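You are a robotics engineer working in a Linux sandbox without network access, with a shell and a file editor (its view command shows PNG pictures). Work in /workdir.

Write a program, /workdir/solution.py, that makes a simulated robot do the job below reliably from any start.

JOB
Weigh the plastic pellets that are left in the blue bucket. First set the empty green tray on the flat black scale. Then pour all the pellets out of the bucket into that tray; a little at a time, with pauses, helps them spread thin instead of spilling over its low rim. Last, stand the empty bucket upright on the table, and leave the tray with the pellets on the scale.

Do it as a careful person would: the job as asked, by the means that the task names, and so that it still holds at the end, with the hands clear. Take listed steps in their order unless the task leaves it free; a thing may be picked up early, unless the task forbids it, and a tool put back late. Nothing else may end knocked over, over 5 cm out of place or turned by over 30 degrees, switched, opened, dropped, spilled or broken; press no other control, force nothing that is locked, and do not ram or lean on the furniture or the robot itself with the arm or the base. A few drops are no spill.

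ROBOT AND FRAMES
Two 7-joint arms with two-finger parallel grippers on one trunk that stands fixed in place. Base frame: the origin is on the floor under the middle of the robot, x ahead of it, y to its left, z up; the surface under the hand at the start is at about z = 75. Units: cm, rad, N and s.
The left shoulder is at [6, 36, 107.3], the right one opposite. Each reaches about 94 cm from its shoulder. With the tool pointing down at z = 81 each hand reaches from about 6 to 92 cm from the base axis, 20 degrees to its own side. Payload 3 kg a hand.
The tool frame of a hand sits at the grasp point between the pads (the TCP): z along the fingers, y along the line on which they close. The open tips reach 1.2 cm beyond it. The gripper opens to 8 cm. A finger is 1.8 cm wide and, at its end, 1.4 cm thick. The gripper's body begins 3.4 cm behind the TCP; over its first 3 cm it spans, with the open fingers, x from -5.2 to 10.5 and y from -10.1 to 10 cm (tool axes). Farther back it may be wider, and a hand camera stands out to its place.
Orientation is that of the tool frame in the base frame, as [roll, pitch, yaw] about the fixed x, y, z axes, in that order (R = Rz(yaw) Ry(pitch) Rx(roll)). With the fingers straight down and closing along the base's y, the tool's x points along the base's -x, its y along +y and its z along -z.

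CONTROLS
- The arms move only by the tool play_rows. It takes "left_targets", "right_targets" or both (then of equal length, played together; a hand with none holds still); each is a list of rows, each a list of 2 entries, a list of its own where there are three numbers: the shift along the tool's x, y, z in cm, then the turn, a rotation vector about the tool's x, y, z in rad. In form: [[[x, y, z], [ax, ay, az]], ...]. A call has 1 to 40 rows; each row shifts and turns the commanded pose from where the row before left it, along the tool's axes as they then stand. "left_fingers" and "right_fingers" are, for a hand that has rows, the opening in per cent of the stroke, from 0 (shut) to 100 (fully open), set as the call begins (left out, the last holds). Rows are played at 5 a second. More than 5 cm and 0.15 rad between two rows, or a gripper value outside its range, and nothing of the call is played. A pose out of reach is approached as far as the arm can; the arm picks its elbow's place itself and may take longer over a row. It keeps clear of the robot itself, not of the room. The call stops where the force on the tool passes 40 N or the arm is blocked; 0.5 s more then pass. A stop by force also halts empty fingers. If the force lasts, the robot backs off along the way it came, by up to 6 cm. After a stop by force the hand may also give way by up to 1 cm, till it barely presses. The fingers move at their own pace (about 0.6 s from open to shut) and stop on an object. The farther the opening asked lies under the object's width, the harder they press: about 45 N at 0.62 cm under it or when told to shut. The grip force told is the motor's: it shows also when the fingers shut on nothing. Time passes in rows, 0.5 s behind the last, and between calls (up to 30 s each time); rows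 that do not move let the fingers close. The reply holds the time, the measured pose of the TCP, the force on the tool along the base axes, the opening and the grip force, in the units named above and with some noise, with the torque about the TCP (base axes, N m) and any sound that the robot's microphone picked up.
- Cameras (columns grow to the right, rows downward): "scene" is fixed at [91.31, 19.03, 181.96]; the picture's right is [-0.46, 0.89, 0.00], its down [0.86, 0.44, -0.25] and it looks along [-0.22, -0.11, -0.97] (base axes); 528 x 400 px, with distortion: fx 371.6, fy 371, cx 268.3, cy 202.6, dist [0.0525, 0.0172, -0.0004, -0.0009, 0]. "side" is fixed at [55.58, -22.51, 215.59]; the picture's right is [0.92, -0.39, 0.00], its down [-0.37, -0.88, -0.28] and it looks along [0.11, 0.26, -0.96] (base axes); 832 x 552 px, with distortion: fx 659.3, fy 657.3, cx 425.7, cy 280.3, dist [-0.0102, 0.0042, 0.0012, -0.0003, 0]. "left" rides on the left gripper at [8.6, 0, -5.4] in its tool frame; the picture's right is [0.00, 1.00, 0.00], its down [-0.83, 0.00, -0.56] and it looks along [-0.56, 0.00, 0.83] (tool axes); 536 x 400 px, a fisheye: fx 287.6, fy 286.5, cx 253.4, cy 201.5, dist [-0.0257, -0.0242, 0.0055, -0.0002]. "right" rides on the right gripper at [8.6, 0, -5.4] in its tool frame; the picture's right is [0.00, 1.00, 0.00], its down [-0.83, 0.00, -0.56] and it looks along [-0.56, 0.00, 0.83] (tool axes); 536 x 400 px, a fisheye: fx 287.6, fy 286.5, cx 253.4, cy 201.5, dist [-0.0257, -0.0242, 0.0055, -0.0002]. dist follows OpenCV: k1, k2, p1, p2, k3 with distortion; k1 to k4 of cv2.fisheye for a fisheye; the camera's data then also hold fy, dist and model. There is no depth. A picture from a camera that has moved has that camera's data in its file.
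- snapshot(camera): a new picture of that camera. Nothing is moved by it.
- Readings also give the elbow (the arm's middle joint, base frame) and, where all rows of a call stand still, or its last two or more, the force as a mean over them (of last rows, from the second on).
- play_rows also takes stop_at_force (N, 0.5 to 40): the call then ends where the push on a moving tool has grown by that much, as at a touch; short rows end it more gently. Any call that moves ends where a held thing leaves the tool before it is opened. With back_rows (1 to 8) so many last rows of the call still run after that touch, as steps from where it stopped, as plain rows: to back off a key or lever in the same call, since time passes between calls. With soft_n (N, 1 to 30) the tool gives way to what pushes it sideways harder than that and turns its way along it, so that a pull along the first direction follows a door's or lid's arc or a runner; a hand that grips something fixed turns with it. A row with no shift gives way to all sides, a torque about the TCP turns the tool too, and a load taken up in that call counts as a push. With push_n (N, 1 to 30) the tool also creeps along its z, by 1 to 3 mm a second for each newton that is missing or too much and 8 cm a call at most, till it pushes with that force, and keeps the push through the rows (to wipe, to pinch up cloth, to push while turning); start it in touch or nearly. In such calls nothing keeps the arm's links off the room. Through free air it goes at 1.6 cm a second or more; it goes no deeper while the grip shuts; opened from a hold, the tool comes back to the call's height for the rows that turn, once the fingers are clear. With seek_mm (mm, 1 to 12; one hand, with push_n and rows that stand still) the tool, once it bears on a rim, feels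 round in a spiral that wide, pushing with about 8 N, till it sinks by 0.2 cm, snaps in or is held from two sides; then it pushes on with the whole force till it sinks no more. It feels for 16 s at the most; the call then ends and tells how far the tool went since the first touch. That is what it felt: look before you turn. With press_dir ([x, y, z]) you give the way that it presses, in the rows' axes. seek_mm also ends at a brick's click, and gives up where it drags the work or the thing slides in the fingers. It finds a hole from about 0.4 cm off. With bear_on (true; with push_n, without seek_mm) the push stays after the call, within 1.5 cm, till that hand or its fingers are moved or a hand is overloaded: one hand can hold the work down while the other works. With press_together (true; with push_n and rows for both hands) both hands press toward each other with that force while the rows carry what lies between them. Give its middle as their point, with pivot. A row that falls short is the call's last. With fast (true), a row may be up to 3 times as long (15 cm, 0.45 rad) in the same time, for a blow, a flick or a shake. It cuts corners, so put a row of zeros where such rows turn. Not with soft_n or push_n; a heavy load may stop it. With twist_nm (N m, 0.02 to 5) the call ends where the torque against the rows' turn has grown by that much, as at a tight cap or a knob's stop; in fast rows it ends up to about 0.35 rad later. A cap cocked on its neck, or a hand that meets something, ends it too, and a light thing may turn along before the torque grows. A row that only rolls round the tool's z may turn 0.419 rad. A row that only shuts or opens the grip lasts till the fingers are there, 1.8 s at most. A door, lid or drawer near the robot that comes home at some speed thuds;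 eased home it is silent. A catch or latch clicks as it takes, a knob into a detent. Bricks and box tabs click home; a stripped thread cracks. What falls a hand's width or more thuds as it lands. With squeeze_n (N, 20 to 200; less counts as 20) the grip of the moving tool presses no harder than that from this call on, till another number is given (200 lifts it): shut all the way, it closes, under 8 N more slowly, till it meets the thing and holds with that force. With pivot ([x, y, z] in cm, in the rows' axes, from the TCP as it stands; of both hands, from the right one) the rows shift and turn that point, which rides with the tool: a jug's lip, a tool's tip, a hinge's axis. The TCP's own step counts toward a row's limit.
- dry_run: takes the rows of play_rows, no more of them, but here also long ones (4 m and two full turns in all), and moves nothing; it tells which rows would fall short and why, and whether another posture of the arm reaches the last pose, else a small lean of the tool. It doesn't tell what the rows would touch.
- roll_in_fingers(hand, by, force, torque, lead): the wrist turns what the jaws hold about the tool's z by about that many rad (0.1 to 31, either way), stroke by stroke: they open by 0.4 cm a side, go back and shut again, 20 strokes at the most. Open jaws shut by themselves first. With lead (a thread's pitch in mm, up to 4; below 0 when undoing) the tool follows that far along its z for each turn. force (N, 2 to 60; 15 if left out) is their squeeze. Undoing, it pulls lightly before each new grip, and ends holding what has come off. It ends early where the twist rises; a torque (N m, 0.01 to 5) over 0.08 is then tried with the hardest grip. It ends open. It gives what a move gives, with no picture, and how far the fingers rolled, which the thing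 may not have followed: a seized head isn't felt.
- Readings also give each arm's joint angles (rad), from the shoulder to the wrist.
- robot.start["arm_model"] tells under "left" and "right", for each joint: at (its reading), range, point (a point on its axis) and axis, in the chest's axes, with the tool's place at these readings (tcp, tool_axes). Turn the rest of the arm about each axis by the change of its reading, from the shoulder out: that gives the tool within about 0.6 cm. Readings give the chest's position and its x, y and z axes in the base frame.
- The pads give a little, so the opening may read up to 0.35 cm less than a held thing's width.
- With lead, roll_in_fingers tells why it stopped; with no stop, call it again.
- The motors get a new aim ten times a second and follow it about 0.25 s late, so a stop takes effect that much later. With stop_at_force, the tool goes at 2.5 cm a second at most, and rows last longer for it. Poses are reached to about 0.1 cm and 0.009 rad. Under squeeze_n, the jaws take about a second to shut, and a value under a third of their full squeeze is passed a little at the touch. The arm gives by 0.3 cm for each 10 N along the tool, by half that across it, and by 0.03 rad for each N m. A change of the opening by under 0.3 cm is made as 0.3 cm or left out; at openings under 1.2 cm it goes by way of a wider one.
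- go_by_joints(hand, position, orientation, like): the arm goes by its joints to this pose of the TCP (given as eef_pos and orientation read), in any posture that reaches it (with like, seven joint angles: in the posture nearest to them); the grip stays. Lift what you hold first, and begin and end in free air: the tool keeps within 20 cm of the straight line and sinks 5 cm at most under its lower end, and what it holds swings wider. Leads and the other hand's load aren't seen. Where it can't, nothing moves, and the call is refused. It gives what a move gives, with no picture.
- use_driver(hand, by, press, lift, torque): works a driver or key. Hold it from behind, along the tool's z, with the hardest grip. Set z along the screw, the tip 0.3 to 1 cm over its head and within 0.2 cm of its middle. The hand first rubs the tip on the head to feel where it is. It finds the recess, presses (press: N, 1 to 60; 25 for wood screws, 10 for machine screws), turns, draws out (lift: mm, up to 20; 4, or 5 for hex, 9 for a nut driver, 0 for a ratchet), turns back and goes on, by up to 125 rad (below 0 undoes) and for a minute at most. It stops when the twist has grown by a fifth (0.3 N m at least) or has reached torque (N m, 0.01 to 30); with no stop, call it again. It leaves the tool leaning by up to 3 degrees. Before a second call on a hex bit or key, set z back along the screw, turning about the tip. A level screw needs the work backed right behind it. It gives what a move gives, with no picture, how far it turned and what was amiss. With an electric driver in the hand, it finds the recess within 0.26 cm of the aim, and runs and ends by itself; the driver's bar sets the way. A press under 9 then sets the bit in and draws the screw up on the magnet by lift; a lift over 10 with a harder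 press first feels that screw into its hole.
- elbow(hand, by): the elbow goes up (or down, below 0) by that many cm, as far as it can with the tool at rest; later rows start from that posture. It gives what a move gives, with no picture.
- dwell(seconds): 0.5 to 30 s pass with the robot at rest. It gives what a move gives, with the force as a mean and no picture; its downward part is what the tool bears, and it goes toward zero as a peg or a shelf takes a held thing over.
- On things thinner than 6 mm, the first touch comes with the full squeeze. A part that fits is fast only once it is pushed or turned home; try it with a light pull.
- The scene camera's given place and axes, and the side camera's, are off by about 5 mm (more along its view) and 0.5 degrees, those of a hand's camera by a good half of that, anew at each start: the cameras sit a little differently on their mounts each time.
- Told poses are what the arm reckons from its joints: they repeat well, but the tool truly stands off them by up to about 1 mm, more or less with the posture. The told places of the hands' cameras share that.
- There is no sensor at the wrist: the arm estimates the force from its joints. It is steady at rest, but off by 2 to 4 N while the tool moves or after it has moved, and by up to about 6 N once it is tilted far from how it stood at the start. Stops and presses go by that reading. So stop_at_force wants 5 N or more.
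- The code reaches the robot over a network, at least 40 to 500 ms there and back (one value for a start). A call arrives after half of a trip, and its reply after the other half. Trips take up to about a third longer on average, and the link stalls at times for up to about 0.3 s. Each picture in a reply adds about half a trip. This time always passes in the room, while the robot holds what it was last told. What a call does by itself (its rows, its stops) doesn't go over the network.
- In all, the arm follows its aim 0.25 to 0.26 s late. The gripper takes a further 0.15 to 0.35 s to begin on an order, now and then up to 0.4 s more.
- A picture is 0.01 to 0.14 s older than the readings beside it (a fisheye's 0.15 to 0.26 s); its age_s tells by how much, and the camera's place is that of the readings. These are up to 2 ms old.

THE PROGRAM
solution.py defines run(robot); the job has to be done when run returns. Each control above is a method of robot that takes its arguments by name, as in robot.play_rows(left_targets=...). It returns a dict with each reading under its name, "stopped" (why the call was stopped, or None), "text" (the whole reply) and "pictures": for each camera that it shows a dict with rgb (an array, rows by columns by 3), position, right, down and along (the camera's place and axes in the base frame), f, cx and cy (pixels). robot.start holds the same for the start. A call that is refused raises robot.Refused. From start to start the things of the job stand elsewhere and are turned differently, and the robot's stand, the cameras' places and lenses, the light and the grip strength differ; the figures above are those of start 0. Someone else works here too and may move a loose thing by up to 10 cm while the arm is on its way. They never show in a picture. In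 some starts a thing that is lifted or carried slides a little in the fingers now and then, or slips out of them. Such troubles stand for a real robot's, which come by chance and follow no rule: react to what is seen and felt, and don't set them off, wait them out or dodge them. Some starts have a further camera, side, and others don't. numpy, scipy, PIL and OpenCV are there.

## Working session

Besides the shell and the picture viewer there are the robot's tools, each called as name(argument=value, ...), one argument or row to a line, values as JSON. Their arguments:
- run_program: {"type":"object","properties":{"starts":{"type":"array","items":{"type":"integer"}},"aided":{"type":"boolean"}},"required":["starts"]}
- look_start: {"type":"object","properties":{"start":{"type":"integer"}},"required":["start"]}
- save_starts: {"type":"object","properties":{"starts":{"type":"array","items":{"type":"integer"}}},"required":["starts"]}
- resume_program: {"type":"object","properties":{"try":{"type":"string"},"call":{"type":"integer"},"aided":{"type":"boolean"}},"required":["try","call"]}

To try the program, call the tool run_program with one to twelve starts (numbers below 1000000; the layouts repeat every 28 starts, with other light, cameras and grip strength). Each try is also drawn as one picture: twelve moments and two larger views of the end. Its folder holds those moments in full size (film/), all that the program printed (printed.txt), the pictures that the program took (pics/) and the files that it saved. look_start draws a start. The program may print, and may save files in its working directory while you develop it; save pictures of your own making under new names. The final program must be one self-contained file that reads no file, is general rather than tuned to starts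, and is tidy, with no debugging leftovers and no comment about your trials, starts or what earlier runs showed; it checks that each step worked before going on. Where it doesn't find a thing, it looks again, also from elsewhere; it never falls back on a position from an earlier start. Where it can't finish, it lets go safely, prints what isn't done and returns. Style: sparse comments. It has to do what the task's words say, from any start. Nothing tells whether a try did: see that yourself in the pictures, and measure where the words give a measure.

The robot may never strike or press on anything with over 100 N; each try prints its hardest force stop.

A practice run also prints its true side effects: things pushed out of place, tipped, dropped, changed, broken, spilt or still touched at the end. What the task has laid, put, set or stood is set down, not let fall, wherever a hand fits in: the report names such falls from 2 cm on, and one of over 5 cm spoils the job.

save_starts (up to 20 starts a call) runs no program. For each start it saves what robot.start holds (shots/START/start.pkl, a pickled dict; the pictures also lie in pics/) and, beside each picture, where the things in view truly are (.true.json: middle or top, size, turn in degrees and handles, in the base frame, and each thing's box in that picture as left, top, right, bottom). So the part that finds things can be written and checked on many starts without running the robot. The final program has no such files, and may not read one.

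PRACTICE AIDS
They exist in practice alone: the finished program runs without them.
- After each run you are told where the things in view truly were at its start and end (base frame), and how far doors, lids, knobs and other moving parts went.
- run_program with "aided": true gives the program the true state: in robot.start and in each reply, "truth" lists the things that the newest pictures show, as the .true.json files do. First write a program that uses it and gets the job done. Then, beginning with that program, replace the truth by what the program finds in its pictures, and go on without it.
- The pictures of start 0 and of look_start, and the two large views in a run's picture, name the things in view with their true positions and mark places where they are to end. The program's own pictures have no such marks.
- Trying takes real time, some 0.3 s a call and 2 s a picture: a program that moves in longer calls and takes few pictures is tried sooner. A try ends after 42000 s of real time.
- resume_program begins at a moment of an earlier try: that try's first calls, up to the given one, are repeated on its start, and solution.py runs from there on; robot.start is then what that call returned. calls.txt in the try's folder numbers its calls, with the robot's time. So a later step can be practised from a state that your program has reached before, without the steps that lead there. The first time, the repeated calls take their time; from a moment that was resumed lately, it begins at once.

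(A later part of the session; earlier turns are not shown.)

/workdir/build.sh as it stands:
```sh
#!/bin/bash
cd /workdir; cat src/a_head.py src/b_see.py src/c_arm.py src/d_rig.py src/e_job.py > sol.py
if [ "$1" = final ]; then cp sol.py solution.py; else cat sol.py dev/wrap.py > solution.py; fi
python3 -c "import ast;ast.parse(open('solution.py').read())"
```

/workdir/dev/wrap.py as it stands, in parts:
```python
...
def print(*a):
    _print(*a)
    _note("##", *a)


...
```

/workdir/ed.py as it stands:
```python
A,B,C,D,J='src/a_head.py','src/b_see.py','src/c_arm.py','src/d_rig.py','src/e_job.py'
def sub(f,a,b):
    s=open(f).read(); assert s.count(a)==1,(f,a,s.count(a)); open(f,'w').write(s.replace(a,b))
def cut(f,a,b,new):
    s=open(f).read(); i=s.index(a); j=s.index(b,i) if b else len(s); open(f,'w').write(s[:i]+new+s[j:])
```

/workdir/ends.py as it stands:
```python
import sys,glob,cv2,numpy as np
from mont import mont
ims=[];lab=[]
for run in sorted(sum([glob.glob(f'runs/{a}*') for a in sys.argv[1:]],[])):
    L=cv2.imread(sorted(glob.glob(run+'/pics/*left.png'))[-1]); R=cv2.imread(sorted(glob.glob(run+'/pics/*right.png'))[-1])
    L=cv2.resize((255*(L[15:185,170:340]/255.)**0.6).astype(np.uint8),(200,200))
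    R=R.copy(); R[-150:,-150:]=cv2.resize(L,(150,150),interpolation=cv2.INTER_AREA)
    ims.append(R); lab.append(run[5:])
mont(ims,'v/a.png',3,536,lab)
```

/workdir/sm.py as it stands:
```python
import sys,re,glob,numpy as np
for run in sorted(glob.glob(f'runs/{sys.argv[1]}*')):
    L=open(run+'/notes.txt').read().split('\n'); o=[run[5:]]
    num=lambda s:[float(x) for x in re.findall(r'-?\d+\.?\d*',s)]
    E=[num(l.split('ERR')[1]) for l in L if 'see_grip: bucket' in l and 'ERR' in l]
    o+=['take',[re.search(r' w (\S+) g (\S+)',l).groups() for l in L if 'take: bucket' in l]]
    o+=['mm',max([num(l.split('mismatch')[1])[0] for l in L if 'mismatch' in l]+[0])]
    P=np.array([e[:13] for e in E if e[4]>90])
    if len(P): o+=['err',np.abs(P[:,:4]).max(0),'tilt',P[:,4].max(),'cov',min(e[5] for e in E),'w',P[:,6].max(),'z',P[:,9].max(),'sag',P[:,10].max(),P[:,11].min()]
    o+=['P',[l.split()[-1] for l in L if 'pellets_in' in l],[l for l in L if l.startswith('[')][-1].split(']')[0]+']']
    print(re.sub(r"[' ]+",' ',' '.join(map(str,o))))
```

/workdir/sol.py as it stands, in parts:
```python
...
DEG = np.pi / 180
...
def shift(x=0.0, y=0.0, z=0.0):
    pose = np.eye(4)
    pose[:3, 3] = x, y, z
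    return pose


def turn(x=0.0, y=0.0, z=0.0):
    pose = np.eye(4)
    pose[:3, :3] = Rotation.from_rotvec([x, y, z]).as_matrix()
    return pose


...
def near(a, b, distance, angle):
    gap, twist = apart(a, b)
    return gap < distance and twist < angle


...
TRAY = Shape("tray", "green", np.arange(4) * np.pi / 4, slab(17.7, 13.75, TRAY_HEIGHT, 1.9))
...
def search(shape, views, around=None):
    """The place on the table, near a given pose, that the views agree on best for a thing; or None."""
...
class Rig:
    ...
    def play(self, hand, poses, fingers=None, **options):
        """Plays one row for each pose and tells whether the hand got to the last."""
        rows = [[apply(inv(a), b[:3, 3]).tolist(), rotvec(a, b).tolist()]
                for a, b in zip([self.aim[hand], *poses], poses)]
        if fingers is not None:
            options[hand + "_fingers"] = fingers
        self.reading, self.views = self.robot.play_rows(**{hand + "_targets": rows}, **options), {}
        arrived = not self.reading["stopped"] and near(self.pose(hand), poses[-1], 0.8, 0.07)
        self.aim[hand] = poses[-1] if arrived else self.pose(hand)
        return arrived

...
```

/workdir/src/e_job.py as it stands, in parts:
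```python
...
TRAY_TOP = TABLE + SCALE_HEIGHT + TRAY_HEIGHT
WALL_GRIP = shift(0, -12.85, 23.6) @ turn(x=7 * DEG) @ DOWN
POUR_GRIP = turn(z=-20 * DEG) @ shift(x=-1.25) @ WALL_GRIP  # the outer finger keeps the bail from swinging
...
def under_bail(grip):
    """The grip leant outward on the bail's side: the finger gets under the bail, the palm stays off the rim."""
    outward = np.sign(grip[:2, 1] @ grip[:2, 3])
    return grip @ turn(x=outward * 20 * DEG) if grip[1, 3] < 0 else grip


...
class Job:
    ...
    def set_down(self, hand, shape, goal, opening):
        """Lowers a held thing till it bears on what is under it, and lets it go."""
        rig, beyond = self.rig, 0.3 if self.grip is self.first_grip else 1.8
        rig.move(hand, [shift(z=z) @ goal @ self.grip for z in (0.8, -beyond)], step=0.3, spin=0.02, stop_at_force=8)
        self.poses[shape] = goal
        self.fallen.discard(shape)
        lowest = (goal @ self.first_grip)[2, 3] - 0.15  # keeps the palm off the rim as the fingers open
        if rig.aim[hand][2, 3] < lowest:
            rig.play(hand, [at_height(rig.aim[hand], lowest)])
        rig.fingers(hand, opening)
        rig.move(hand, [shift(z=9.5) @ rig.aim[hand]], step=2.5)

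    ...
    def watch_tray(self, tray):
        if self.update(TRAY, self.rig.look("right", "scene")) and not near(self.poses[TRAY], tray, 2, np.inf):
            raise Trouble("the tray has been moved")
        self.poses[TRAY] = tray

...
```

run_program(
  starts=[2023,2029,2033,2037,2038,2039,2040,2031,2022,2021],
  aided=true,
)

```text
start 2023: the program ran to its end; ended at 281 s after 242 calls; force stops 0; side effects: none; picture: runs/051_start2023/film.png
truly, at the start (base frame, cm): finished parts tray middle [68.0, -23.0, 77.0], turned 0.0 degrees; pellet scale middle [78.6, 13.4, 75.9], turned 92.0 degrees; bucket middle [53.9, 44.4, 88.2], turned 160.0 degrees; aisle row first table top top [139.0, 7.0, 75.0], turned 0.0 degrees; bucket handle middle [58.4, 56.9, 98.8], turned to 93.0 degrees (shut 93.0, open -93.0)
truly, at the end (base frame, cm): finished parts tray middle [77.4, 13.0, 78.8], turned 2.0 degrees; pellet scale middle [78.6, 13.4, 75.9], turned 92.0 degrees; bucket middle [56.7, 41.2, 88.2], turned 0.0 degrees; aisle row first table top top [139.0, 7.0, 75.0], turned 0.0 degrees; bucket handle middle [56.8, 27.9, 98.8], turned to 93.0 degrees (shut 93.0, open -93.0); pellet scale tare button middle [87.0, 19.2, 76.9], slid to -0.0 (shut 0.0, open 0.2)
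truly, parts that move: bucket handle turns from 93 (shut) to -93 (open) degrees: 93 at the start, 81.7 to 93 on the way, 93 at the end; pellet scale tare button slides from 0 (shut) to 2 (open) mm: -0 at the start, -0 to -0 on the way, -0 at the end
  !![42] right hand out of reach, approached as far as the arm can: row 3 (row 3: the arm is stretched; short by 1.0 cm
Starting over: the bucket has slid down to its rim
Done.

start 2029: the program ran to its end; ended at 306 s after 233 calls; force stops 0; side effects: none; picture: runs/051_start2029/film.png
truly, at the start (base frame, cm): finished parts tray middle [68.0, -28.0, 77.0], turned 0.0 degrees; pellet scale middle [70.0, -2.0, 75.9], turned 90.0 degrees; bucket middle [57.6, 25.4, 88.2], turned 174.0 degrees; aisle row first table top top [139.0, 2.0, 75.0], turned 0.0 degrees; bucket handle middle [59.1, 38.6, 98.8], turned to 93.0 degrees (shut 93.0, open -93.0)
truly, at the end (base frame, cm): finished parts tray middle [68.3, -2.3, 78.8], turned 0.0 degrees; pellet scale middle [70.0, -2.0, 75.9], turned 90.0 degrees; bucket middle [57.2, 25.2, 88.2], turned 0.0 degrees; aisle row first table top top [139.0, 2.0, 75.0], turned 0.0 degrees; bucket handle middle [57.3, 12.0, 98.8], turned to 93.0 degrees (shut 93.0, open -93.0); pellet scale tare button middle [78.6, 3.5, 76.9], slid to -0.0 (shut 0.0, open 0.2)
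truly, parts that move: bucket handle turns from 93 (shut) to -93 (open) degrees: 93 at the start, 86.2 to 93 on the way, 93 at the end; pellet scale tare button slides from 0 (shut) to 2 (open) mm: -0 at the start, -0 to -0 on the way, -0 at the end
Done.

start 2033: the program ran to its end; ended at 447 s after 397 calls; force stops 0; side effects: none; picture: runs/051_start2033/film.png
truly, at the start (base frame, cm): finished parts tray middle [68.0, -23.0, 77.0], turned 0.0 degrees; pellet scale middle [68.2, 8.2, 75.9], turned 0.0 degrees; bucket middle [56.6, 37.1, 88.2], turned -170.0 degrees; aisle row first table top top [139.0, 7.0, 75.0], turned 0.0 degrees; bucket handle middle [54.2, 50.2, 98.8], turned to 93.0 degrees (shut 93.0, open -93.0); pellet scale tare button middle [73.7, -0.4, 76.9], slid to -0.0 (shut 0.0, open 0.2)
truly, at the end (base frame, cm): finished parts tray middle [68.6, 9.3, 78.8], turned 90.0 degrees; pellet scale middle [68.2, 8.2, 75.9], turned 0.0 degrees; bucket middle [58.1, 41.3, 88.2], turned 0.0 degrees; aisle row first table top top [139.0, 7.0, 75.0], turned 0.0 degrees; pellet scale tare button middle [73.7, -0.4, 76.9], slid to -0.0 (shut 0.0, open 0.2); bucket handle middle [58.2, 28.1, 98.8], turned to 93.0 degrees (shut 93.0, open -93.0)
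truly, parts that move: bucket handle turns from 93 (shut) to -93 (open) degrees: 93 at the start, 85.2 to 93 on the way, 93 at the end; pellet scale tare button slides from 0 (shut) to 2 (open) mm: -0 at the start, -0 to -0 on the way, -0 at the end
Starting over: the fingers met something at the tray
Starting over: the bucket has slid down to its rim
Starting over: the tray has been moved
Starting over: the tray has been moved
Done.

start 2037: the program ran to its end; ended at 280 s after 232 calls; force stops 0; side effects: none; picture: runs/051_start2037/film.png
truly, at the start (base frame, cm): finished parts tray middle [68.0, -28.0, 77.0], turned 0.0 degrees; pellet scale middle [53.8, 0.3, 75.9], turned 91.0 degrees; bucket middle [57.3, 30.2, 88.2], turned -172.0 degrees; aisle row first table top top [139.0, 2.0, 75.0], turned 0.0 degrees; bucket handle middle [55.5, 43.3, 98.8], turned to 93.0 degrees (shut 93.0, open -93.0); pellet scale tare button middle [62.3, 6.0, 76.9], slid to -0.0 (shut 0.0, open 0.2)
truly, at the end (base frame, cm): finished parts tray middle [52.0, 0.4, 78.8], turned 1.0 degrees; pellet scale middle [53.8, 0.3, 75.9], turned 91.0 degrees; bucket middle [59.6, 29.4, 88.2], turned 0.0 degrees; aisle row first table top top [139.0, 2.0, 75.0], turned 0.0 degrees; bucket handle middle [59.5, 16.1, 98.8], turned to 93.0 degrees (shut 93.0, open -93.0); pellet scale tare button middle [62.3, 6.0, 76.9], slid to -0.0 (shut 0.0, open 0.2)
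truly, parts that move: bucket handle turns from 93 (shut) to -93 (open) degrees: 93 at the start, 85.5 to 93 on the way, 93 at the end; pellet scale tare button slides from 0 (shut) to 2 (open) mm: -0 at the start, -0 to -0 on the way, -0 at the end
Done.

start 2038: the program ran to its end; ended at 284 s after 240 calls; force stops 0; side effects: none; picture: runs/051_start2038/film.png
truly, at the start (base frame, cm): finished parts tray middle [53.0, -23.0, 77.0], turned 0.0 degrees; pellet scale middle [72.8, 10.3, 75.9], turned 88.0 degrees; bucket middle [39.1, 24.6, 88.2], turned -84.0 degrees; aisle row first table top top [124.0, 7.0, 75.0], turned 0.0 degrees; bucket handle middle [25.9, 23.3, 98.8], turned to 93.0 degrees (shut 93.0, open -93.0)
truly, at the end (base frame, cm): finished parts tray middle [70.8, 10.5, 78.8], turned -3.0 degrees; pellet scale middle [72.8, 10.3, 75.9], turned 88.0 degrees; bucket middle [49.1, 33.2, 88.2], turned 0.0 degrees; aisle row first table top top [124.0, 7.0, 75.0], turned 0.0 degrees; bucket handle middle [49.2, 19.9, 98.8], turned to 93.0 degrees (shut 93.0, open -93.0); pellet scale tare button middle [81.6, 15.5, 76.9], slid to -0.0 (shut 0.0, open 0.2)
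truly, parts that move: bucket handle turns from 93 (shut) to -93 (open) degrees: 93 at the start, 85.1 to 93 on the way, 93 at the end; pellet scale tare button slides from 0 (shut) to 2 (open) mm: -0 at the start, -0 to -0 on the way, -0 at the end
Starting over: the bucket has slid down to its rim
Done.

start 2039: the program ran to its end; ended at 229 s after 224 calls; force stops 0; side effects: none; picture: runs/051_start2039/film.png
truly, at the start (base frame, cm): finished parts tray middle [63.0, -23.0, 77.0], turned 0.0 degrees; pellet scale middle [45.9, -2.8, 75.9], turned -87.0 degrees; bucket middle [50.3, 28.0, 88.2], turned 7.0 degrees; aisle row first table top top [134.0, 7.0, 75.0], turned 0.0 degrees; bucket handle middle [52.0, 14.8, 98.8], turned to 93.0 degrees (shut 93.0, open -93.0); pellet scale tare button middle [37.6, -8.7, 76.9], slid to -0.0 (shut 0.0, open 0.2)
truly, at the end (base frame, cm): finished parts tray middle [47.7, -2.7, 78.8], turned 3.0 degrees; pellet scale middle [45.9, -2.8, 75.9], turned -87.0 degrees; bucket middle [49.6, 27.6, 88.2], turned 0.0 degrees; aisle row first table top top [134.0, 7.0, 75.0], turned 0.0 degrees; bucket handle middle [49.5, 14.4, 98.8], turned to 93.0 degrees (shut 93.0, open -93.0); pellet scale tare button middle [37.6, -8.7, 76.9], slid to -0.0 (shut 0.0, open 0.2)
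truly, parts that move: bucket handle turns from 93 (shut) to -93 (open) degrees: 93 at the start, 85.7 to 93 on the way, 93 at the end; pellet scale tare button slides from 0 (shut) to 2 (open) mm: -0 at the start, -0 to -0 on the way, -0 at the end
Starting over: the tray is no longer where it was
Done.

start 2040: the program ran to its end; ended at 308 s after 256 calls; force stops 0; side effects: none; picture: runs/051_start2040/film.png
truly, at the start (base frame, cm): finished parts tray middle [68.0, -28.0, 77.0], turned 0.0 degrees; pellet scale middle [86.6, 0.8, 75.9], turned 178.0 degrees; bucket middle [70.0, 30.0, 88.2], turned 0.0 degrees; aisle row first table top top [139.0, 2.0, 75.0], turned 0.0 degrees; bucket handle middle [70.0, 16.7, 98.8], turned to 93.0 degrees (shut 93.0, open -93.0); pellet scale tare button middle [81.4, 9.6, 76.9], slid to -0.0 (shut 0.0, open 0.2)
truly, at the end (base frame, cm): finished parts tray middle [86.3, -1.0, 78.8], turned 91.0 degrees; pellet scale middle [86.6, 0.8, 75.9], turned 178.0 degrees; bucket middle [69.2, 30.2, 88.2], turned -1.0 degrees; aisle row first table top top [139.0, 2.0, 75.0], turned 0.0 degrees; bucket handle middle [69.1, 16.9, 98.8], turned to 93.0 degrees (shut 93.0, open -93.0); pellet scale tare button middle [81.4, 9.6, 76.9], slid to -0.0 (shut 0.0, open 0.2)
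truly, parts that move: bucket handle turns from 93 (shut) to -93 (open) degrees: 93 at the start, 83.4 to 93 on the way, 93 at the end; pellet scale tare button slides from 0 (shut) to 2 (open) mm: -0 at the start, -0 to -0 on the way, -0 at the end
Starting over: the tray is no longer where it was
Starting over: the bucket has slid down to its rim
Done.

start 2031: the program ran to its end; ended at 255 s after 202 calls; force stops 0; side effects: none; picture: runs/051_start2031/film.png
truly, at the start (base frame, cm): finished parts tray middle [68.0, -28.0, 77.0], turned 0.0 degrees; pellet scale middle [50.3, -0.9, 75.9], turned 3.0 degrees; bucket middle [70.0, 30.0, 88.2], turned 0.0 degrees; aisle row first table top top [139.0, 2.0, 75.0], turned 0.0 degrees; bucket handle middle [70.0, 16.7, 98.8], turned to 93.0 degrees (shut 93.0, open -93.0); pellet scale tare button middle [56.2, -9.3, 76.9], slid to -0.0 (shut 0.0, open 0.2)
truly, at the end (base frame, cm): finished parts tray middle [50.2, 1.0, 78.8], turned 92.0 degrees; pellet scale middle [50.3, -0.9, 75.9], turned 3.0 degrees; bucket middle [69.6, 29.6, 88.2], turned -1.0 degrees; aisle row first table top top [139.0, 2.0, 75.0], turned 0.0 degrees; pellet scale tare button middle [56.2, -9.3, 76.9], slid to -0.0 (shut 0.0, open 0.2); bucket handle middle [69.4, 16.4, 98.8], turned to 93.0 degrees (shut 93.0, open -93.0)
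truly, parts that move: bucket handle turns from 93 (shut) to -93 (open) degrees: 93 at the start, 85.3 to 93 on the way, 93 at the end; pellet scale tare button slides from 0 (shut) to 2 (open) mm: -0 at the start, -0 to -0 on the way, -0 at the end
Done.

start 2022: the program ran to its end; ended at 214 s after 202 calls; force stops 0; side effects: none; picture: runs/051_start2022/film.png
truly, at the start (base frame, cm): finished parts tray middle [68.0, -28.0, 77.0], turned 0.0 degrees; pellet scale middle [52.4, 1.1, 75.9], turned -55.0 degrees; bucket middle [70.0, 30.0, 88.2], turned 0.0 degrees; aisle row first table top top [139.0, 2.0, 75.0], turned 0.0 degrees; bucket handle middle [70.0, 16.7, 98.8], turned to 93.0 degrees (shut 93.0, open -93.0); pellet scale tare button middle [48.5, -8.3, 76.9], slid to -0.0 (shut 0.0, open 0.2)
truly, at the end (base frame, cm): finished parts tray middle [53.8, 2.3, 78.8], turned 35.0 degrees; pellet scale middle [52.4, 1.1, 75.9], turned -55.0 degrees; bucket middle [69.5, 30.3, 88.2], turned 1.0 degrees; aisle row first table top top [139.0, 2.0, 75.0], turned 0.0 degrees; pellet scale tare button middle [48.5, -8.3, 76.9], slid to -0.0 (shut 0.0, open 0.2); bucket handle middle [69.8, 17.1, 98.8], turned to 93.0 degrees (shut 93.0, open -93.0)
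truly, parts that move: bucket handle turns from 93 (shut) to -93 (open) degrees: 93 at the start, 86.4 to 93 on the way, 93 at the end; pellet scale tare button slides from 0 (shut) to 2 (open) mm: -0 at the start, -0 to -0 on the way, -0 at the end
Done.

start 2021: the program ran to its end; ended at 576 s after 438 calls; force stops 0; side effects: none; picture: runs/051_start2021/film.png
truly, at the start (base frame, cm): finished parts tray middle [63.0, -28.0, 77.0], turned 0.0 degrees; pellet scale middle [80.8, 2.7, 75.9], turned -115.0 degrees; bucket middle [65.0, 30.0, 88.2], turned 0.0 degrees; aisle row first table top top [134.0, 2.0, 75.0], turned 0.0 degrees; bucket handle middle [65.0, 16.7, 98.8], turned to 93.0 degrees (shut 93.0, open -93.0); pellet scale tare button middle [70.7, 1.3, 76.9], slid to -0.0 (shut 0.0, open 0.2)
truly, at the end (base frame, cm): finished parts tray middle [81.8, 2.9, 78.8], turned -24.0 degrees; pellet scale middle [80.8, 2.7, 75.9], turned -115.0 degrees; bucket middle [59.7, 27.0, 88.2], turned 1.0 degrees; aisle row first table top top [134.0, 2.0, 75.0], turned 0.0 degrees; bucket handle middle [60.0, 13.8, 98.8], turned to 93.0 degrees (shut 93.0, open -93.0); pellet scale tare button middle [70.7, 1.3, 76.9], slid to -0.0 (shut 0.0, open 0.2)
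truly, parts that move: bucket handle turns from 93 (shut) to -93 (open) degrees: 93 at the start, 83.1 to 93 on the way, 93 at the end; pellet scale tare button slides from 0 (shut) to 2 (open) mm: -0 at the start, -0 to -0 on the way, -0 at the end
  !![26] stopped in row 8 (right hand): the held thing left the tool; the commanded pose is now the measured one
Starting over: the tray slipped out of the fingers
Starting over: the tray has been moved
Starting over: the tray has been moved
Starting over: the bucket has slid down to its rim
Starting over: the tray has been moved
Done.
```

```bash
cd /workdir && python3 sm.py 051; for s in 2033 2021; do grep -B2 "## Starting over: the tray has been" runs/051_start$s/notes.txt | grep -v '^--' | tr -s ' '| cut -c1-110; done; for s in 2023 2033 2038 2040 2021; do echo $s; grep -B14 "## Starting over: the bucket has slid" runs/051_start$s/notes.txt | grep "take\|see_grip" | tail -5 | sed -E 's/bucket \[[^]]*\]//; s/bail.*//' | tr -s ' '; done
```

```text
051_start2021 take [( 0.41 , 40.7 ), ( 0.39 , 41.2 ), ( 0.39 , 41.2 ), ( 0.42 , 41.3 ), ( 0.42 , 41.2 )] mm 0.0 err [1.1 0.3 0.5 2. ] tilt 138.0 cov 0.62 w 0.43 z 24.1 sag 3.0 -6.0 P [ 0 , 0 , 0.54 ] [438 576s]
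051_start2022 take [( 0.4 , 42.2 )] mm 0.0 err [0.2 0.5 0.4 1. ] tilt 137.0 cov 0.75 w 0.4 z 24.3 sag 2.0 -1.0 P [ 0 , 0 , 0.61 ] [202 214s]
051_start2023 take [( 0.38 , 21.5 ), ( 0.38 , 22.3 )] mm 0.0 err [0.8 0.3 0.7 2. ] tilt 138.0 cov 0.54 w 0.84 z 24.5 sag 14.0 -5.0 P [ 0 , 0 , 0.57 ] [242 281s]
051_start2029 take [( 0.39 , 38.8 ), ( 0.39 , 39.0 )] mm 0.0 err [0.7 0.9 0.4 1. ] tilt 138.0 cov 0.71 w 0.42 z 24.4 sag 2.0 -1.0 P [ 0 , 0 , 0.54 ] [233 305s]
051_start2031 take [( 0.37 , 27.9 )] mm 0.0 err [0.1 0.2 0.1 1. ] tilt 138.0 cov 0.75 w 0.61 z 23.8 sag 8.0 -3.0 P [ 0 , 0 , 0.63 ] [202 255s]
051_start2033 take [( 0.39 , 27.9 ), ( 0.48 , 27.3 ), ( 0.47 , 28.2 ), ( 0.39 , 27.9 )] mm 0.001 err [1. 0.8 0.7 1. ] tilt 137.0 cov 0.62 w 0.62 z 24.4 sag 8.0 -2.0 P [ 0 , 0 , 0.55 ] [397 447s]
051_start2037 take [( 0.39 , 30.3 ), ( 0.39 , 30.2 )] mm 0.0 err [0.4 0.8 0.6 1. ] tilt 137.0 cov 0.67 w 0.58 z 24.2 sag 7.0 -1.0 P [ 0 , 0 , 0.61 ] [232 280s]
051_start2038 take [( 0.4 , 27.3 ), ( 0.4 , 27.0 )] mm 0.001 err [0.4 0.4 0.4 1. ] tilt 137.0 cov 0.62 w 0.63 z 24.2 sag 9.0 -2.0 P [ 0 , 0 , 0.52 ] [240 284s]
051_start2039 take [( 0.37 , 45.1 )] mm 0.0 err [0.2 0.2 0.4 1. ] tilt 137.0 cov 0.54 w 0.41 z 23.8 sag 2.0 -1.0 P [ 0 , 0 , 0.52 ] [224 229s]
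051_start2040 take [( 0.41 , 28.0 ), ( 0.38 , 28.5 )] mm 0.0 err [0.2 0.5 0.3 2. ] tilt 137.0 cov 0.42 w 0.59 z 23.6 sag 8.0 -3.0 P [ 0 , 0 , 0.64 ] [256 308s]
[151 191s] see_grip: bucket [61.2 40.7 90.8] yaw -0 tilt 2.2 ERR [0.2 0.1 0.1] -3 tilt 2 cov 0.92 w 0.49 grip 
 !![152] stopped in row 15 (left hand): the force on the tool changed by as much as was asked; the commanded p
## Starting over: the tray has been moved
[221 268s] see_grip: bucket [59.5 40.9 91.1] yaw -0 tilt 1.8 ERR [0.2 0.1 0.2] -3 tilt 2 cov 0.88 w 0.49 grip 
 !![222] stopped in row 15 (left hand): the force on the tool changed by as much as was asked; the commanded p
## Starting over: the tray has been moved
[112 150s] see_grip: bucket [64.7 30.1 90.6] yaw -0 tilt 1.3 ERR [-0.1 0.2 -0.4] -1 tilt 1 cov 0.71 w 0.42 gri
 !![113] stopped in row 14 (left hand): the force on the tool changed by as much as was asked; the commanded p
## Starting over: the tray has been moved
[158 217s] see_grip: bucket [63.5 29.6 90. ] yaw 0 tilt 3.7 ERR [0.2 0.3 0.4] 0 tilt 7 cov 0.62 w 0.73 grip [ 
 !![159] stopped in row 14 (left hand): the force on the tool changed by as much as was asked; the commanded p
## Starting over: the tray has been moved
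[262 359s] see_grip: bucket [61.2 27.2 91. ] yaw 0 tilt 1.2 ERR [-0. 0.2 -0.4] -1 tilt 2 cov 0.67 w 0.41 grip 
 !![263] stopped in row 15 (left hand): the force on the tool changed by as much as was asked; the commanded p
## Starting over: the tray has been moved
2023
[23 33s] see_grip: tray [ 68. -22.7 81.1] yaw 0 tilt 0.2 ERR [-0. 0.3 0. ] 0 tilt 0 cov 0.75 w 0.38 grip [-8.8 0. 2.2]
[28 39s] see_grip: tray [77.3 13.1 81.1] yaw 2 tilt 0.2 ERR [-0. 0.2 0. ] -0 tilt 0 cov 0.75 w 0.38 grip [-8.8 0. 2.2]
[58 85s] take: yaw 160 tilt 0.0 ERR [-0.2 0.3 -0.1] -0 tilt 0 w 0.38 g 21.5 
[62 88s] see_grip: yaw 160 tilt 3.1 ERR [-0.3 -0.9 0.8] -0 tilt 6 cov 0.54 w 0.57 grip [ -5.6 -11.6 23.8] [ -5. 2. 180.] 
[66 97s] see_grip: yaw 0 tilt 6.3 ERR [0.3 0.2 0.4] 0 tilt 8 cov 1.0 w 0.68 grip [ -5.5 -11.6 23.6] [ -2. 12. 180.] 
2033
[40 49s] see_grip: tray [ 61.2 -26.1 81.2] yaw -1 tilt 0.3 ERR [0.3 0. 0.1] -0 tilt 0 cov 0.46 w 0.3 grip [0. 6.8 2. ]
[45 54s] see_grip: tray [68.6 9.6 81.2] yaw 90 tilt 0.4 ERR [-0. 0.3 0. ] -0 tilt 0 cov 0.46 w 0.3 grip [0. 6.8 2. ]
[73 98s] take: yaw -168 tilt 0.0 ERR [ 0.9 -0.6 -0.1] -0 tilt 0 w 0.39 g 27.9 
[77 101s] see_grip: yaw -168 tilt 2.4 ERR [0.9 0.3 0.5] 0 tilt 6 cov 0.92 w 0.56 grip [ 8.2 9.8 23.9] [15. 2. 20.] 
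[81 111s] see_grip: yaw -0 tilt 8.6 ERR [-0.7 0.6 -0.3] 1 tilt 9 cov 0.67 w 0.7 grip [ 8.2 9.9 24.1] [24. 1. 20.] 
2038
[23 31s] see_grip: tray [ 53. -23.1 81.2] yaw -0 tilt 0.2 ERR [ 0. -0. -0.] -0 tilt 0 cov 0.83 w 0.29 grip [ 0. -6.8 2. ]
[28 38s] see_grip: tray [70.7 10.4 81.1] yaw -3 tilt 0.2 ERR [0. 0. 0.] 0 tilt 0 cov 0.83 w 0.29 grip [ 0. -6.8 2. ]
[56 79s] take: yaw -84 tilt 0.0 ERR [ 0.1 0.1 -0.1] -0 tilt 0 w 0.4 g 27.3 
[60 82s] see_grip: yaw -84 tilt 4.9 ERR [-0.4 0.1 0.2] -0 tilt 6 cov 0.62 w 0.57 grip [11.2 6.4 23.8] [17. 4. 40.] 
[64 88s] see_grip: yaw -0 tilt 10.5 ERR [-0. 1. -0.5] -0 tilt 7 cov 0.75 w 0.71 grip [11.2 6.4 23.8] [27. 1. 41.] 
2040
[39 56s] see_grip: tray [ 76.1 -27.7 81.1] yaw 3 tilt 0.4 ERR [-0.1 -0.6 0.1] -3 tilt 1 cov 0.62 w 0.46 grip [-8.8 2.5 2.6]
[44 62s] see_grip: tray [86.8 -1.1 81.2] yaw 88 tilt 0.1 ERR [ 0.5 -0.1 0.1] -3 tilt 1 cov 0.62 w 0.46 grip [-8.8 2.5 2.6]
[72 105s] take: yaw 1 tilt 0.0 ERR [ 0.1 -0.1 0. ] -0 tilt 0 w 0.41 g 28.0 
[76 108s] see_grip: yaw 1 tilt 1.4 ERR [0.1 0.7 1. ] 0 tilt 5 cov 0.75 w 0.49 grip [ -5.6 -11.6 24.7] [-0. -1. -0.] 
[80 111s] see_grip: yaw 0 tilt 0.3 ERR [0.1 0.8 0.5] 0 tilt 5 cov 0.67 w 0.49 grip [ -5.7 -11.7 25.3] [-0. -1. -0.] 
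2021
[200 276s] see_grip: yaw 1 tilt 7.7 ERR [0.2 0.3 0.3] -1 tilt 9 cov 0.71 w 0.39 grip [ -5.8 -11.7 23.4] [ 1. -2. -0.] 
[204 281s] see_grip: yaw -6 tilt 45.9 ERR [0.9 1.3 2. ] -2 tilt 47 cov 0.79 w 0.73 grip [ -5.6 -11.6 23.3] [-18. -10. -1.] 
[208 286s] see_grip: yaw 2 tilt 23.1 ERR [ 0.4 -0.3 1.1] -2 tilt 24 cov 0.83 w 0.73 grip [ -5.5 -11.7 24.7] [-20. -10. -0.] 
[212 291s] see_grip: yaw 0 tilt 1.1 ERR [-0. -0.2 0.6] -1 tilt 2 cov 0.62 w 0.75 grip [ -5.6 -11.8 25.3] [-20. -12. -1.] 
[216 296s] see_grip: yaw 0 tilt 1.5 ERR [-0.2 -0.5 0.3] -1 tilt 3 cov 0.62 w 0.75 grip [ -5.6 -11.8 25.3] [-22. -12. -1.] 
```

```bash
cd /workdir && for s in 2033 2021; do grep "update: tray" runs/051_start$s/notes.txt | awk -F'ERR' '{split($2,a,/[][ ]+/); if (a[2]*a[2]+a[3]*a[3]>1.2) print}' | tr -s ' '; done; python3 - <<'E'
import glob,re
for pat in ('02[0-3]','037','044','051'):
    o=[]
    for f in sorted(glob.glob(f'runs/{pat}*/notes.txt')):
        L=open(f).read().split('\n')
        for a,b,c in zip(L,L[1:],L[2:]):
            if 'take: bucket' in a and 'see_grip' in b and 'see_grip' in c and 'ERR' in b:
                g=lambda l:'/'.join(re.search(r'tilt (\d+) cov \S+ w (\S+)',l).groups())
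                o.append((float(re.search(r' g (\S+)',a)[1]),('P' if '-11.' in b.split('grip [')[1][:14] else 'T')+g(b)+'>'+g(c)))
    print(pat,*[f"{a:.0f}N:{b}" for a,b in sorted(o)])
E
```

```text
[131 171s] update: tray [67.1 8.1 78.8] yaw 94 tilt 0.0 ERR [-1.5 -1.2 0. ] 4 tilt 0 cov 0.88
[135 175s] update: tray [66.8 8. 78.8] yaw 92 tilt 0.0 ERR [-1.8 -1.3 0. ] 2 tilt 0 cov 0.92
[201 248s] update: tray [66.9 8.1 78.8] yaw 95 tilt 0.0 ERR [-1.7 -1.2 0. ] 5 tilt 0 cov 0.83
[205 252s] update: tray [66.7 8. 78.8] yaw 90 tilt 0.0 ERR [-1.9 -1.3 0. ] -0 tilt 0 cov 0.96
[275 332s] update: tray [67.3 8.6 78.8] yaw 90 tilt 0.0 ERR [-1.3 -0.7 0. ] -0 tilt 0 cov 0.88
[279 336s] update: tray [67.2 8.5 78.8] yaw 88 tilt 0.0 ERR [-1.4 -0.8 0. ] -2 tilt 0 cov 0.67
[100 137s] update: tray [80.4 1.3 78.8] yaw -24 tilt 0.0 ERR [-1.4 -1.6 0. ] -0 tilt 0 cov 0.92
[104 142s] update: tray [80.4 1.3 78.8] yaw -24 tilt 0.0 ERR [-1.4 -1.6 0. ] -0 tilt 0 cov 1.0
[150 207s] update: tray [80.5 1.4 78.8] yaw -24 tilt 0.0 ERR [-1.3 -1.5 0. ] 0 tilt 0 cov 0.96
[254 350s] update: tray [80.5 1.1 78.8] yaw -24 tilt 0.0 ERR [-1.3 -1.8 0. ] -0 tilt 0 cov 1.0
[312 427s] update: tray [80.4 1.7 78.8] yaw -24 tilt 0.0 ERR [-1.4 -1.2 0. ] -0 tilt 0 cov 0.71
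[320 438s] update: tray [80.6 1.8 78.8] yaw -25 tilt 0.0 ERR [-1.2 -1.1 0. ] -1 tilt 0 cov 0.79
02[0-3] 21N:P7/0.6>7/0.62 22N:P6/0.57>7/0.6 22N:T8/0.62>9/0.87 23N:P2/0.42>2/0.42 24N:P0/0.4>2/0.44 25N:P3/0.53>4/0.56 29N:P1/0.42>1/0.42 34N:P1/0.38>1/0.38 39N:P0/0.4>0/0.4 43N:P1/0.39>0/0.39
037 4N:P2/0.42>2/0.42 5N:P1/0.39>0/0.4 5N:P1/0.38>0/0.38 7N:P0/0.38>1/0.38 13N:P2/0.42>2/0.42 14N:P1/0.39>1/0.4 24N:P4/0.49>4/0.52 24N:P3/0.47>3/0.49 25N:T8/0.6>9/0.72 25N:P1/0.52>2/0.52 26N:P2/0.42>2/0.42 29N:P1/0.42>2/0.42 29N:P2/0.41>3/0.43 34N:P1/0.54>1/0.54 34N:T2/0.42>3/0.45
044 24N:P1/0.4>1/0.41 24N:T1/0.4>1/0.41 31N:P1/0.39>1/0.39 39N:P0/0.38>1/0.41 41N:P0/0.42>0/0.42
051 22N:P6/0.57>8/0.68 22N:P6/0.57>6/0.59 27N:P2/0.44>2/0.44 27N:P2/0.49>2/0.49 27N:T6/0.57>7/0.71 28N:P2/0.44>2/0.44 28N:P2/0.44>2/0.45 28N:T6/0.56>9/0.7 28N:P5/0.49>5/0.49 28N:P2/0.49>2/0.49 28N:P2/0.43>2/0.43 30N:P1/0.42>1/0.42 30N:T4/0.49>6/0.59 39N:P1/0.39>1/0.39 39N:P1/0.39>1/0.39 41N:P1/0.41>2/0.41 41N:P1/0.4>2/0.4 41N:P2/0.42>2/0.42 41N:P3/0.43>3/0.43 41N:P1/0.42>2/0.42 42N:P1/0.4>1/0.4 45N:P1/0.37>1/0.37
```

```bash
cd /workdir && python3 - <<'E'
import glob,re,numpy as np
o=[]
for f in sorted(glob.glob('runs/02[0-3]*/notes.txt')+glob.glob('runs/037*/notes.txt')+glob.glob('runs/044*/notes.txt')+glob.glob('runs/051*/notes.txt')):
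    L=open(f).read().split('\n');E=[]
    for a,b in zip(L,L[1:]):
        if 'see_grip: bucket' in a and 'update: tray' in b and 'ERR' in b:
            E.append([float(x) for x in re.findall(r'-?\d+\.?\d*',b.split('ERR')[1])][:2])
    if E:
        E=np.array(E);o.append(f"{E[0]} {np.linalg.norm(E,axis=1).max():.1f} d{np.linalg.norm(E-E[0],axis=1).max():.1f}")
print(re.sub(' +',' ','; '.join(o)))
E
```

```text
[-0.4 -0.5] 0.7 d0.3; [-0.4 -0.6] 0.9 d0.2; [-0.4 -0.4] 0.7 d0.2; [-0.5 -0.5] 0.9 d0.2; [-0.9 -0.3] 0.9 d0.3; [-0.7 -1.1] 1.4 d0.4; [-0.3 -0.2] 0.4 d0.2; [-0.4 -0.4] 0.8 d0.3; [-0.2 -0. ] 0.3 d0.1; [-0.9 -0.3] 0.9 d0.1; [-1.3 -0.6] 1.8 d0.4; [-1. -0.6] 1.2 d0.1; [-0.9 -0.3] 1.7 d0.8; [ 0.1 -0.1] 0.3 d0.3; [-0.2 -0.1] 0.3 d0.1; [-0.7 -0.3] 1.6 d0.9; [-0.7 -0.3] 1.1 d0.4; [-0.4 -0.4] 0.7 d0.2; [-0.4 -0.8] 1.5 d0.6; [-0.3 -1.6] 1.7 d0.1; [-0.2 -0.5] 0.6 d0.4; [-0.2 -0.7] 1.2 d0.9; [-1.4 -1.6] 2.2 d1.5; [-0.7 0. ] 0.8 d0.1; [-0.6 -0.7] 1.1 d0.4; [-0.9 -0.8] 1.5 d0.4; [-0.8 -0.8] 1.1 d0.8; [-0.2 -0.5] 2.3 d1.9; [-1. -0.3] 1.0 d0.1; [-0.7 -0.6] 1.0 d0.1; [-0.6 -0.5] 0.8 d0.1; [-0.7 -0.4] 1.0 d0.2
```

```bash
cd /workdir && python3 - <<'E'
from ed import *
sub(J,'near(self.poses[TRAY], tray, 2, np.inf)','near(self.poses[TRAY], tray, 4, np.inf)')
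sub(J,'shift(0, -12.85, 23.6)','shift(0, -12.85, 23.5)')
sub(J,'return grip @ turn(x=outward * 20 * DEG) if','return shift(z=0.15) @ grip @ turn(x=outward * 20 * DEG) if')
sub(J,'[2, 3] - 0.15  # keeps','[2, 3] - 0.05  # keeps')
E
./build.sh; python3 ends.py 051; grep -A9 "^\[200 276s\] see_grip" runs/051_start2021/notes.txt | head -0; grep -h "^\(19[0-9]\|20[0-9]\) play" runs/051_start2021/log.txt | sed 's/play_rows//; s/left_//g; s/\[[^]]*\]$//'
```

```text
193  {'targets': 3} 269.5 [56.69, 17.06, 101.5] [-1.3, 0.2, -2.7] [-0.27, 0.17, 0.05] 0.4 40.3 
197  {'targets': 10} 274.5 [58.37, 13.64, 112.62] [0.5, 0.2, -5.4] [-0.5, 0.33, 0.06] 0.4 41.3 
201  {'targets': 10} 279.8 [63.86, 6.17, 117.17] [-0.2, 1.6, -4.2] [0.06, 0.12, -0.02] 0.74 41.5 
205  {'targets': 12} 285.2 [62.29, 8.4, 116.03] [1.2, -0.9, -4.7] [0.12, 0.14, 0.22] 0.74 41.0 
209  {'targets': 8} 289.7 [56.76, 16.94, 111.5] [0.3, -1.9, -1.8] [-0.36, 0.09, 0.17] 0.75 41.3 
```

View /workdir/v/a.png

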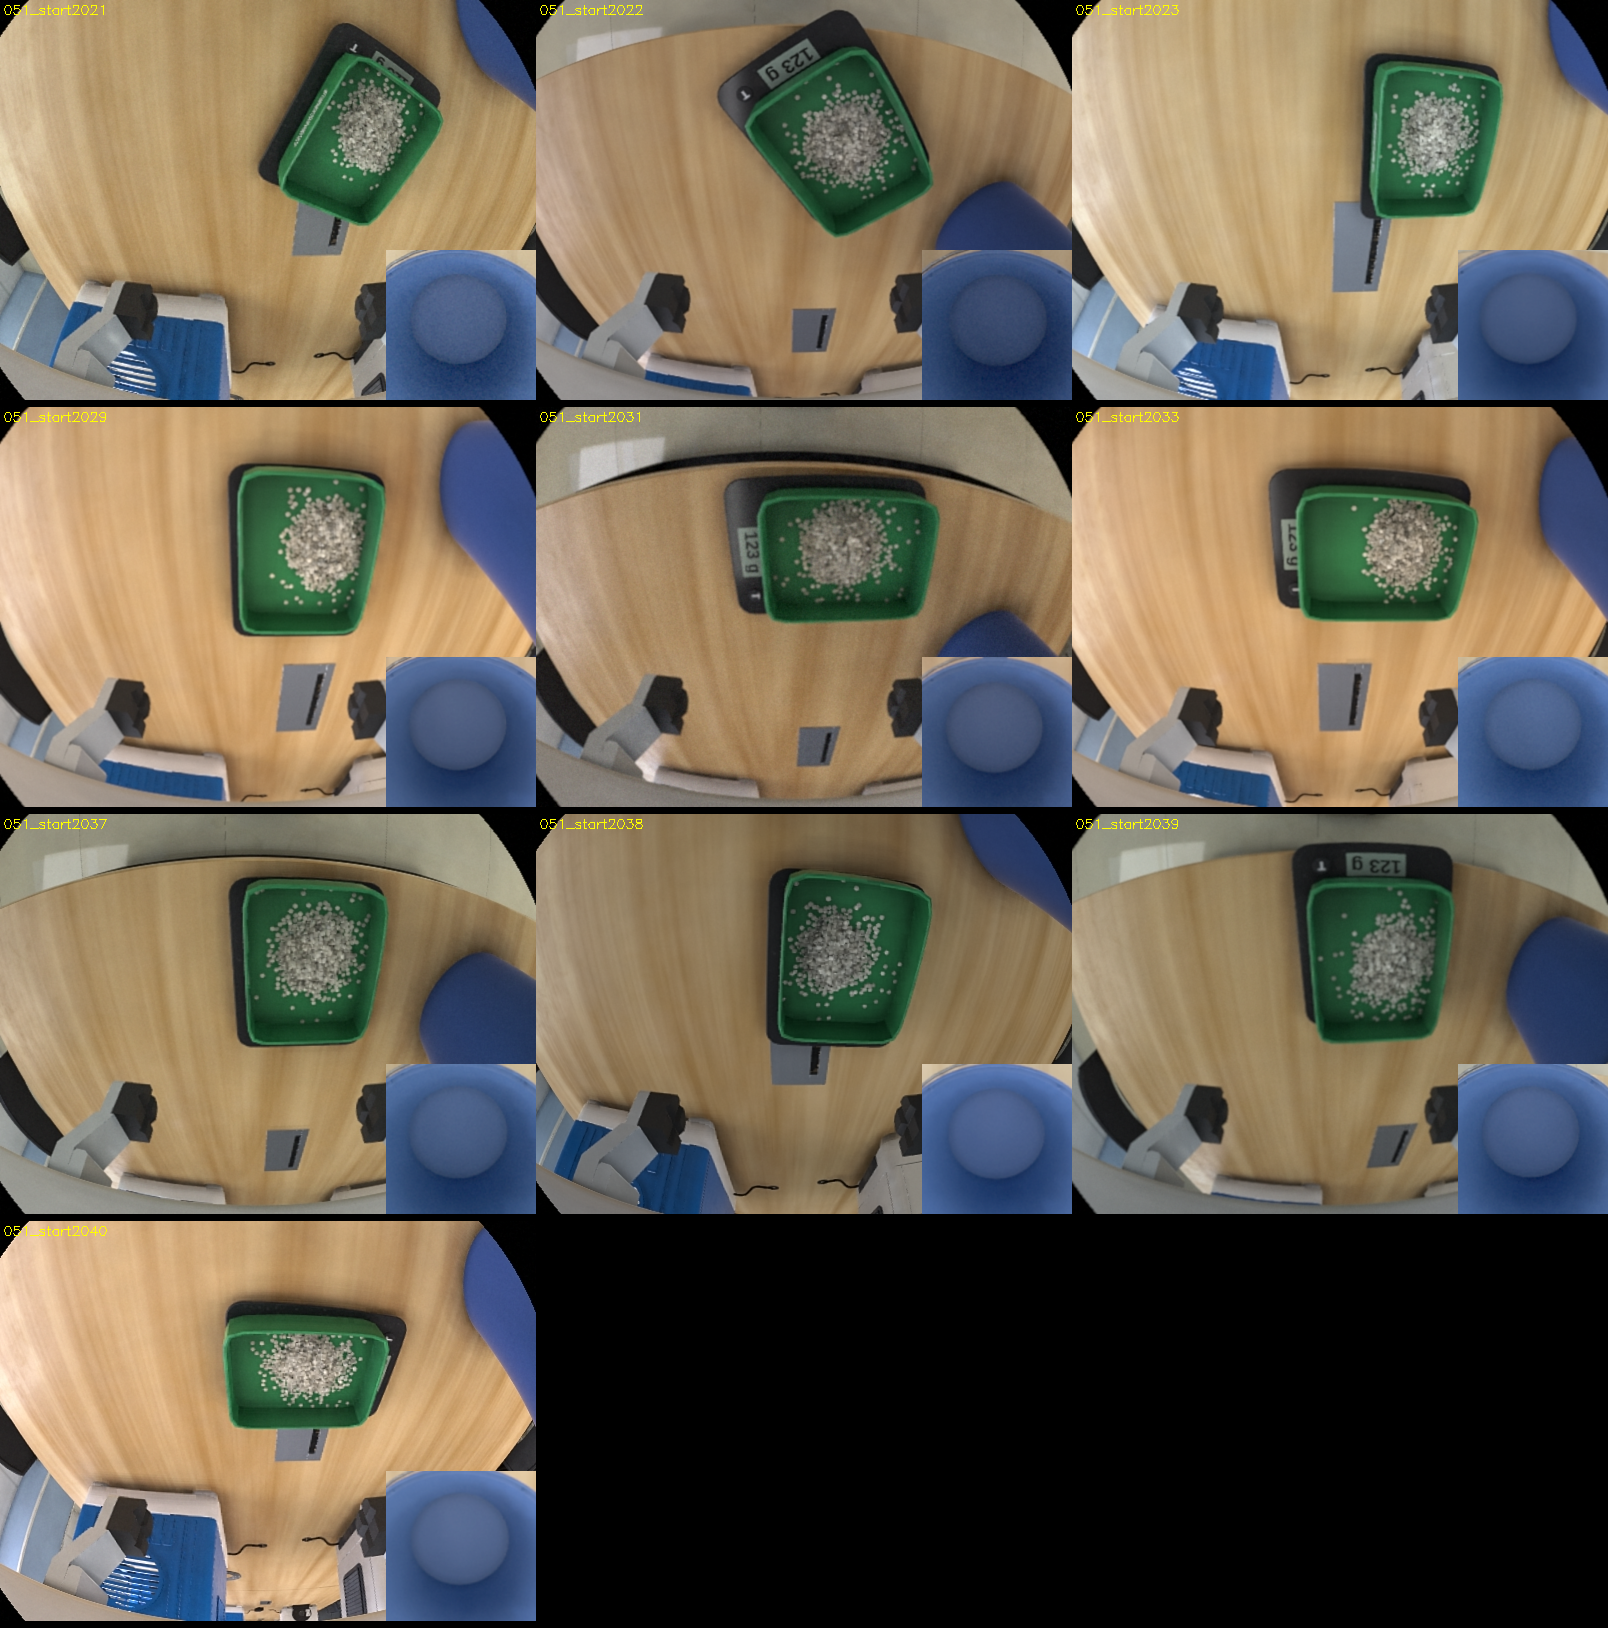

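```bash
cd /workdir && ./build.sh final && awk 'length>120' solution.py; grep -c "development" solution.py; cp solution.py final_v3.py
```

```text
0
```

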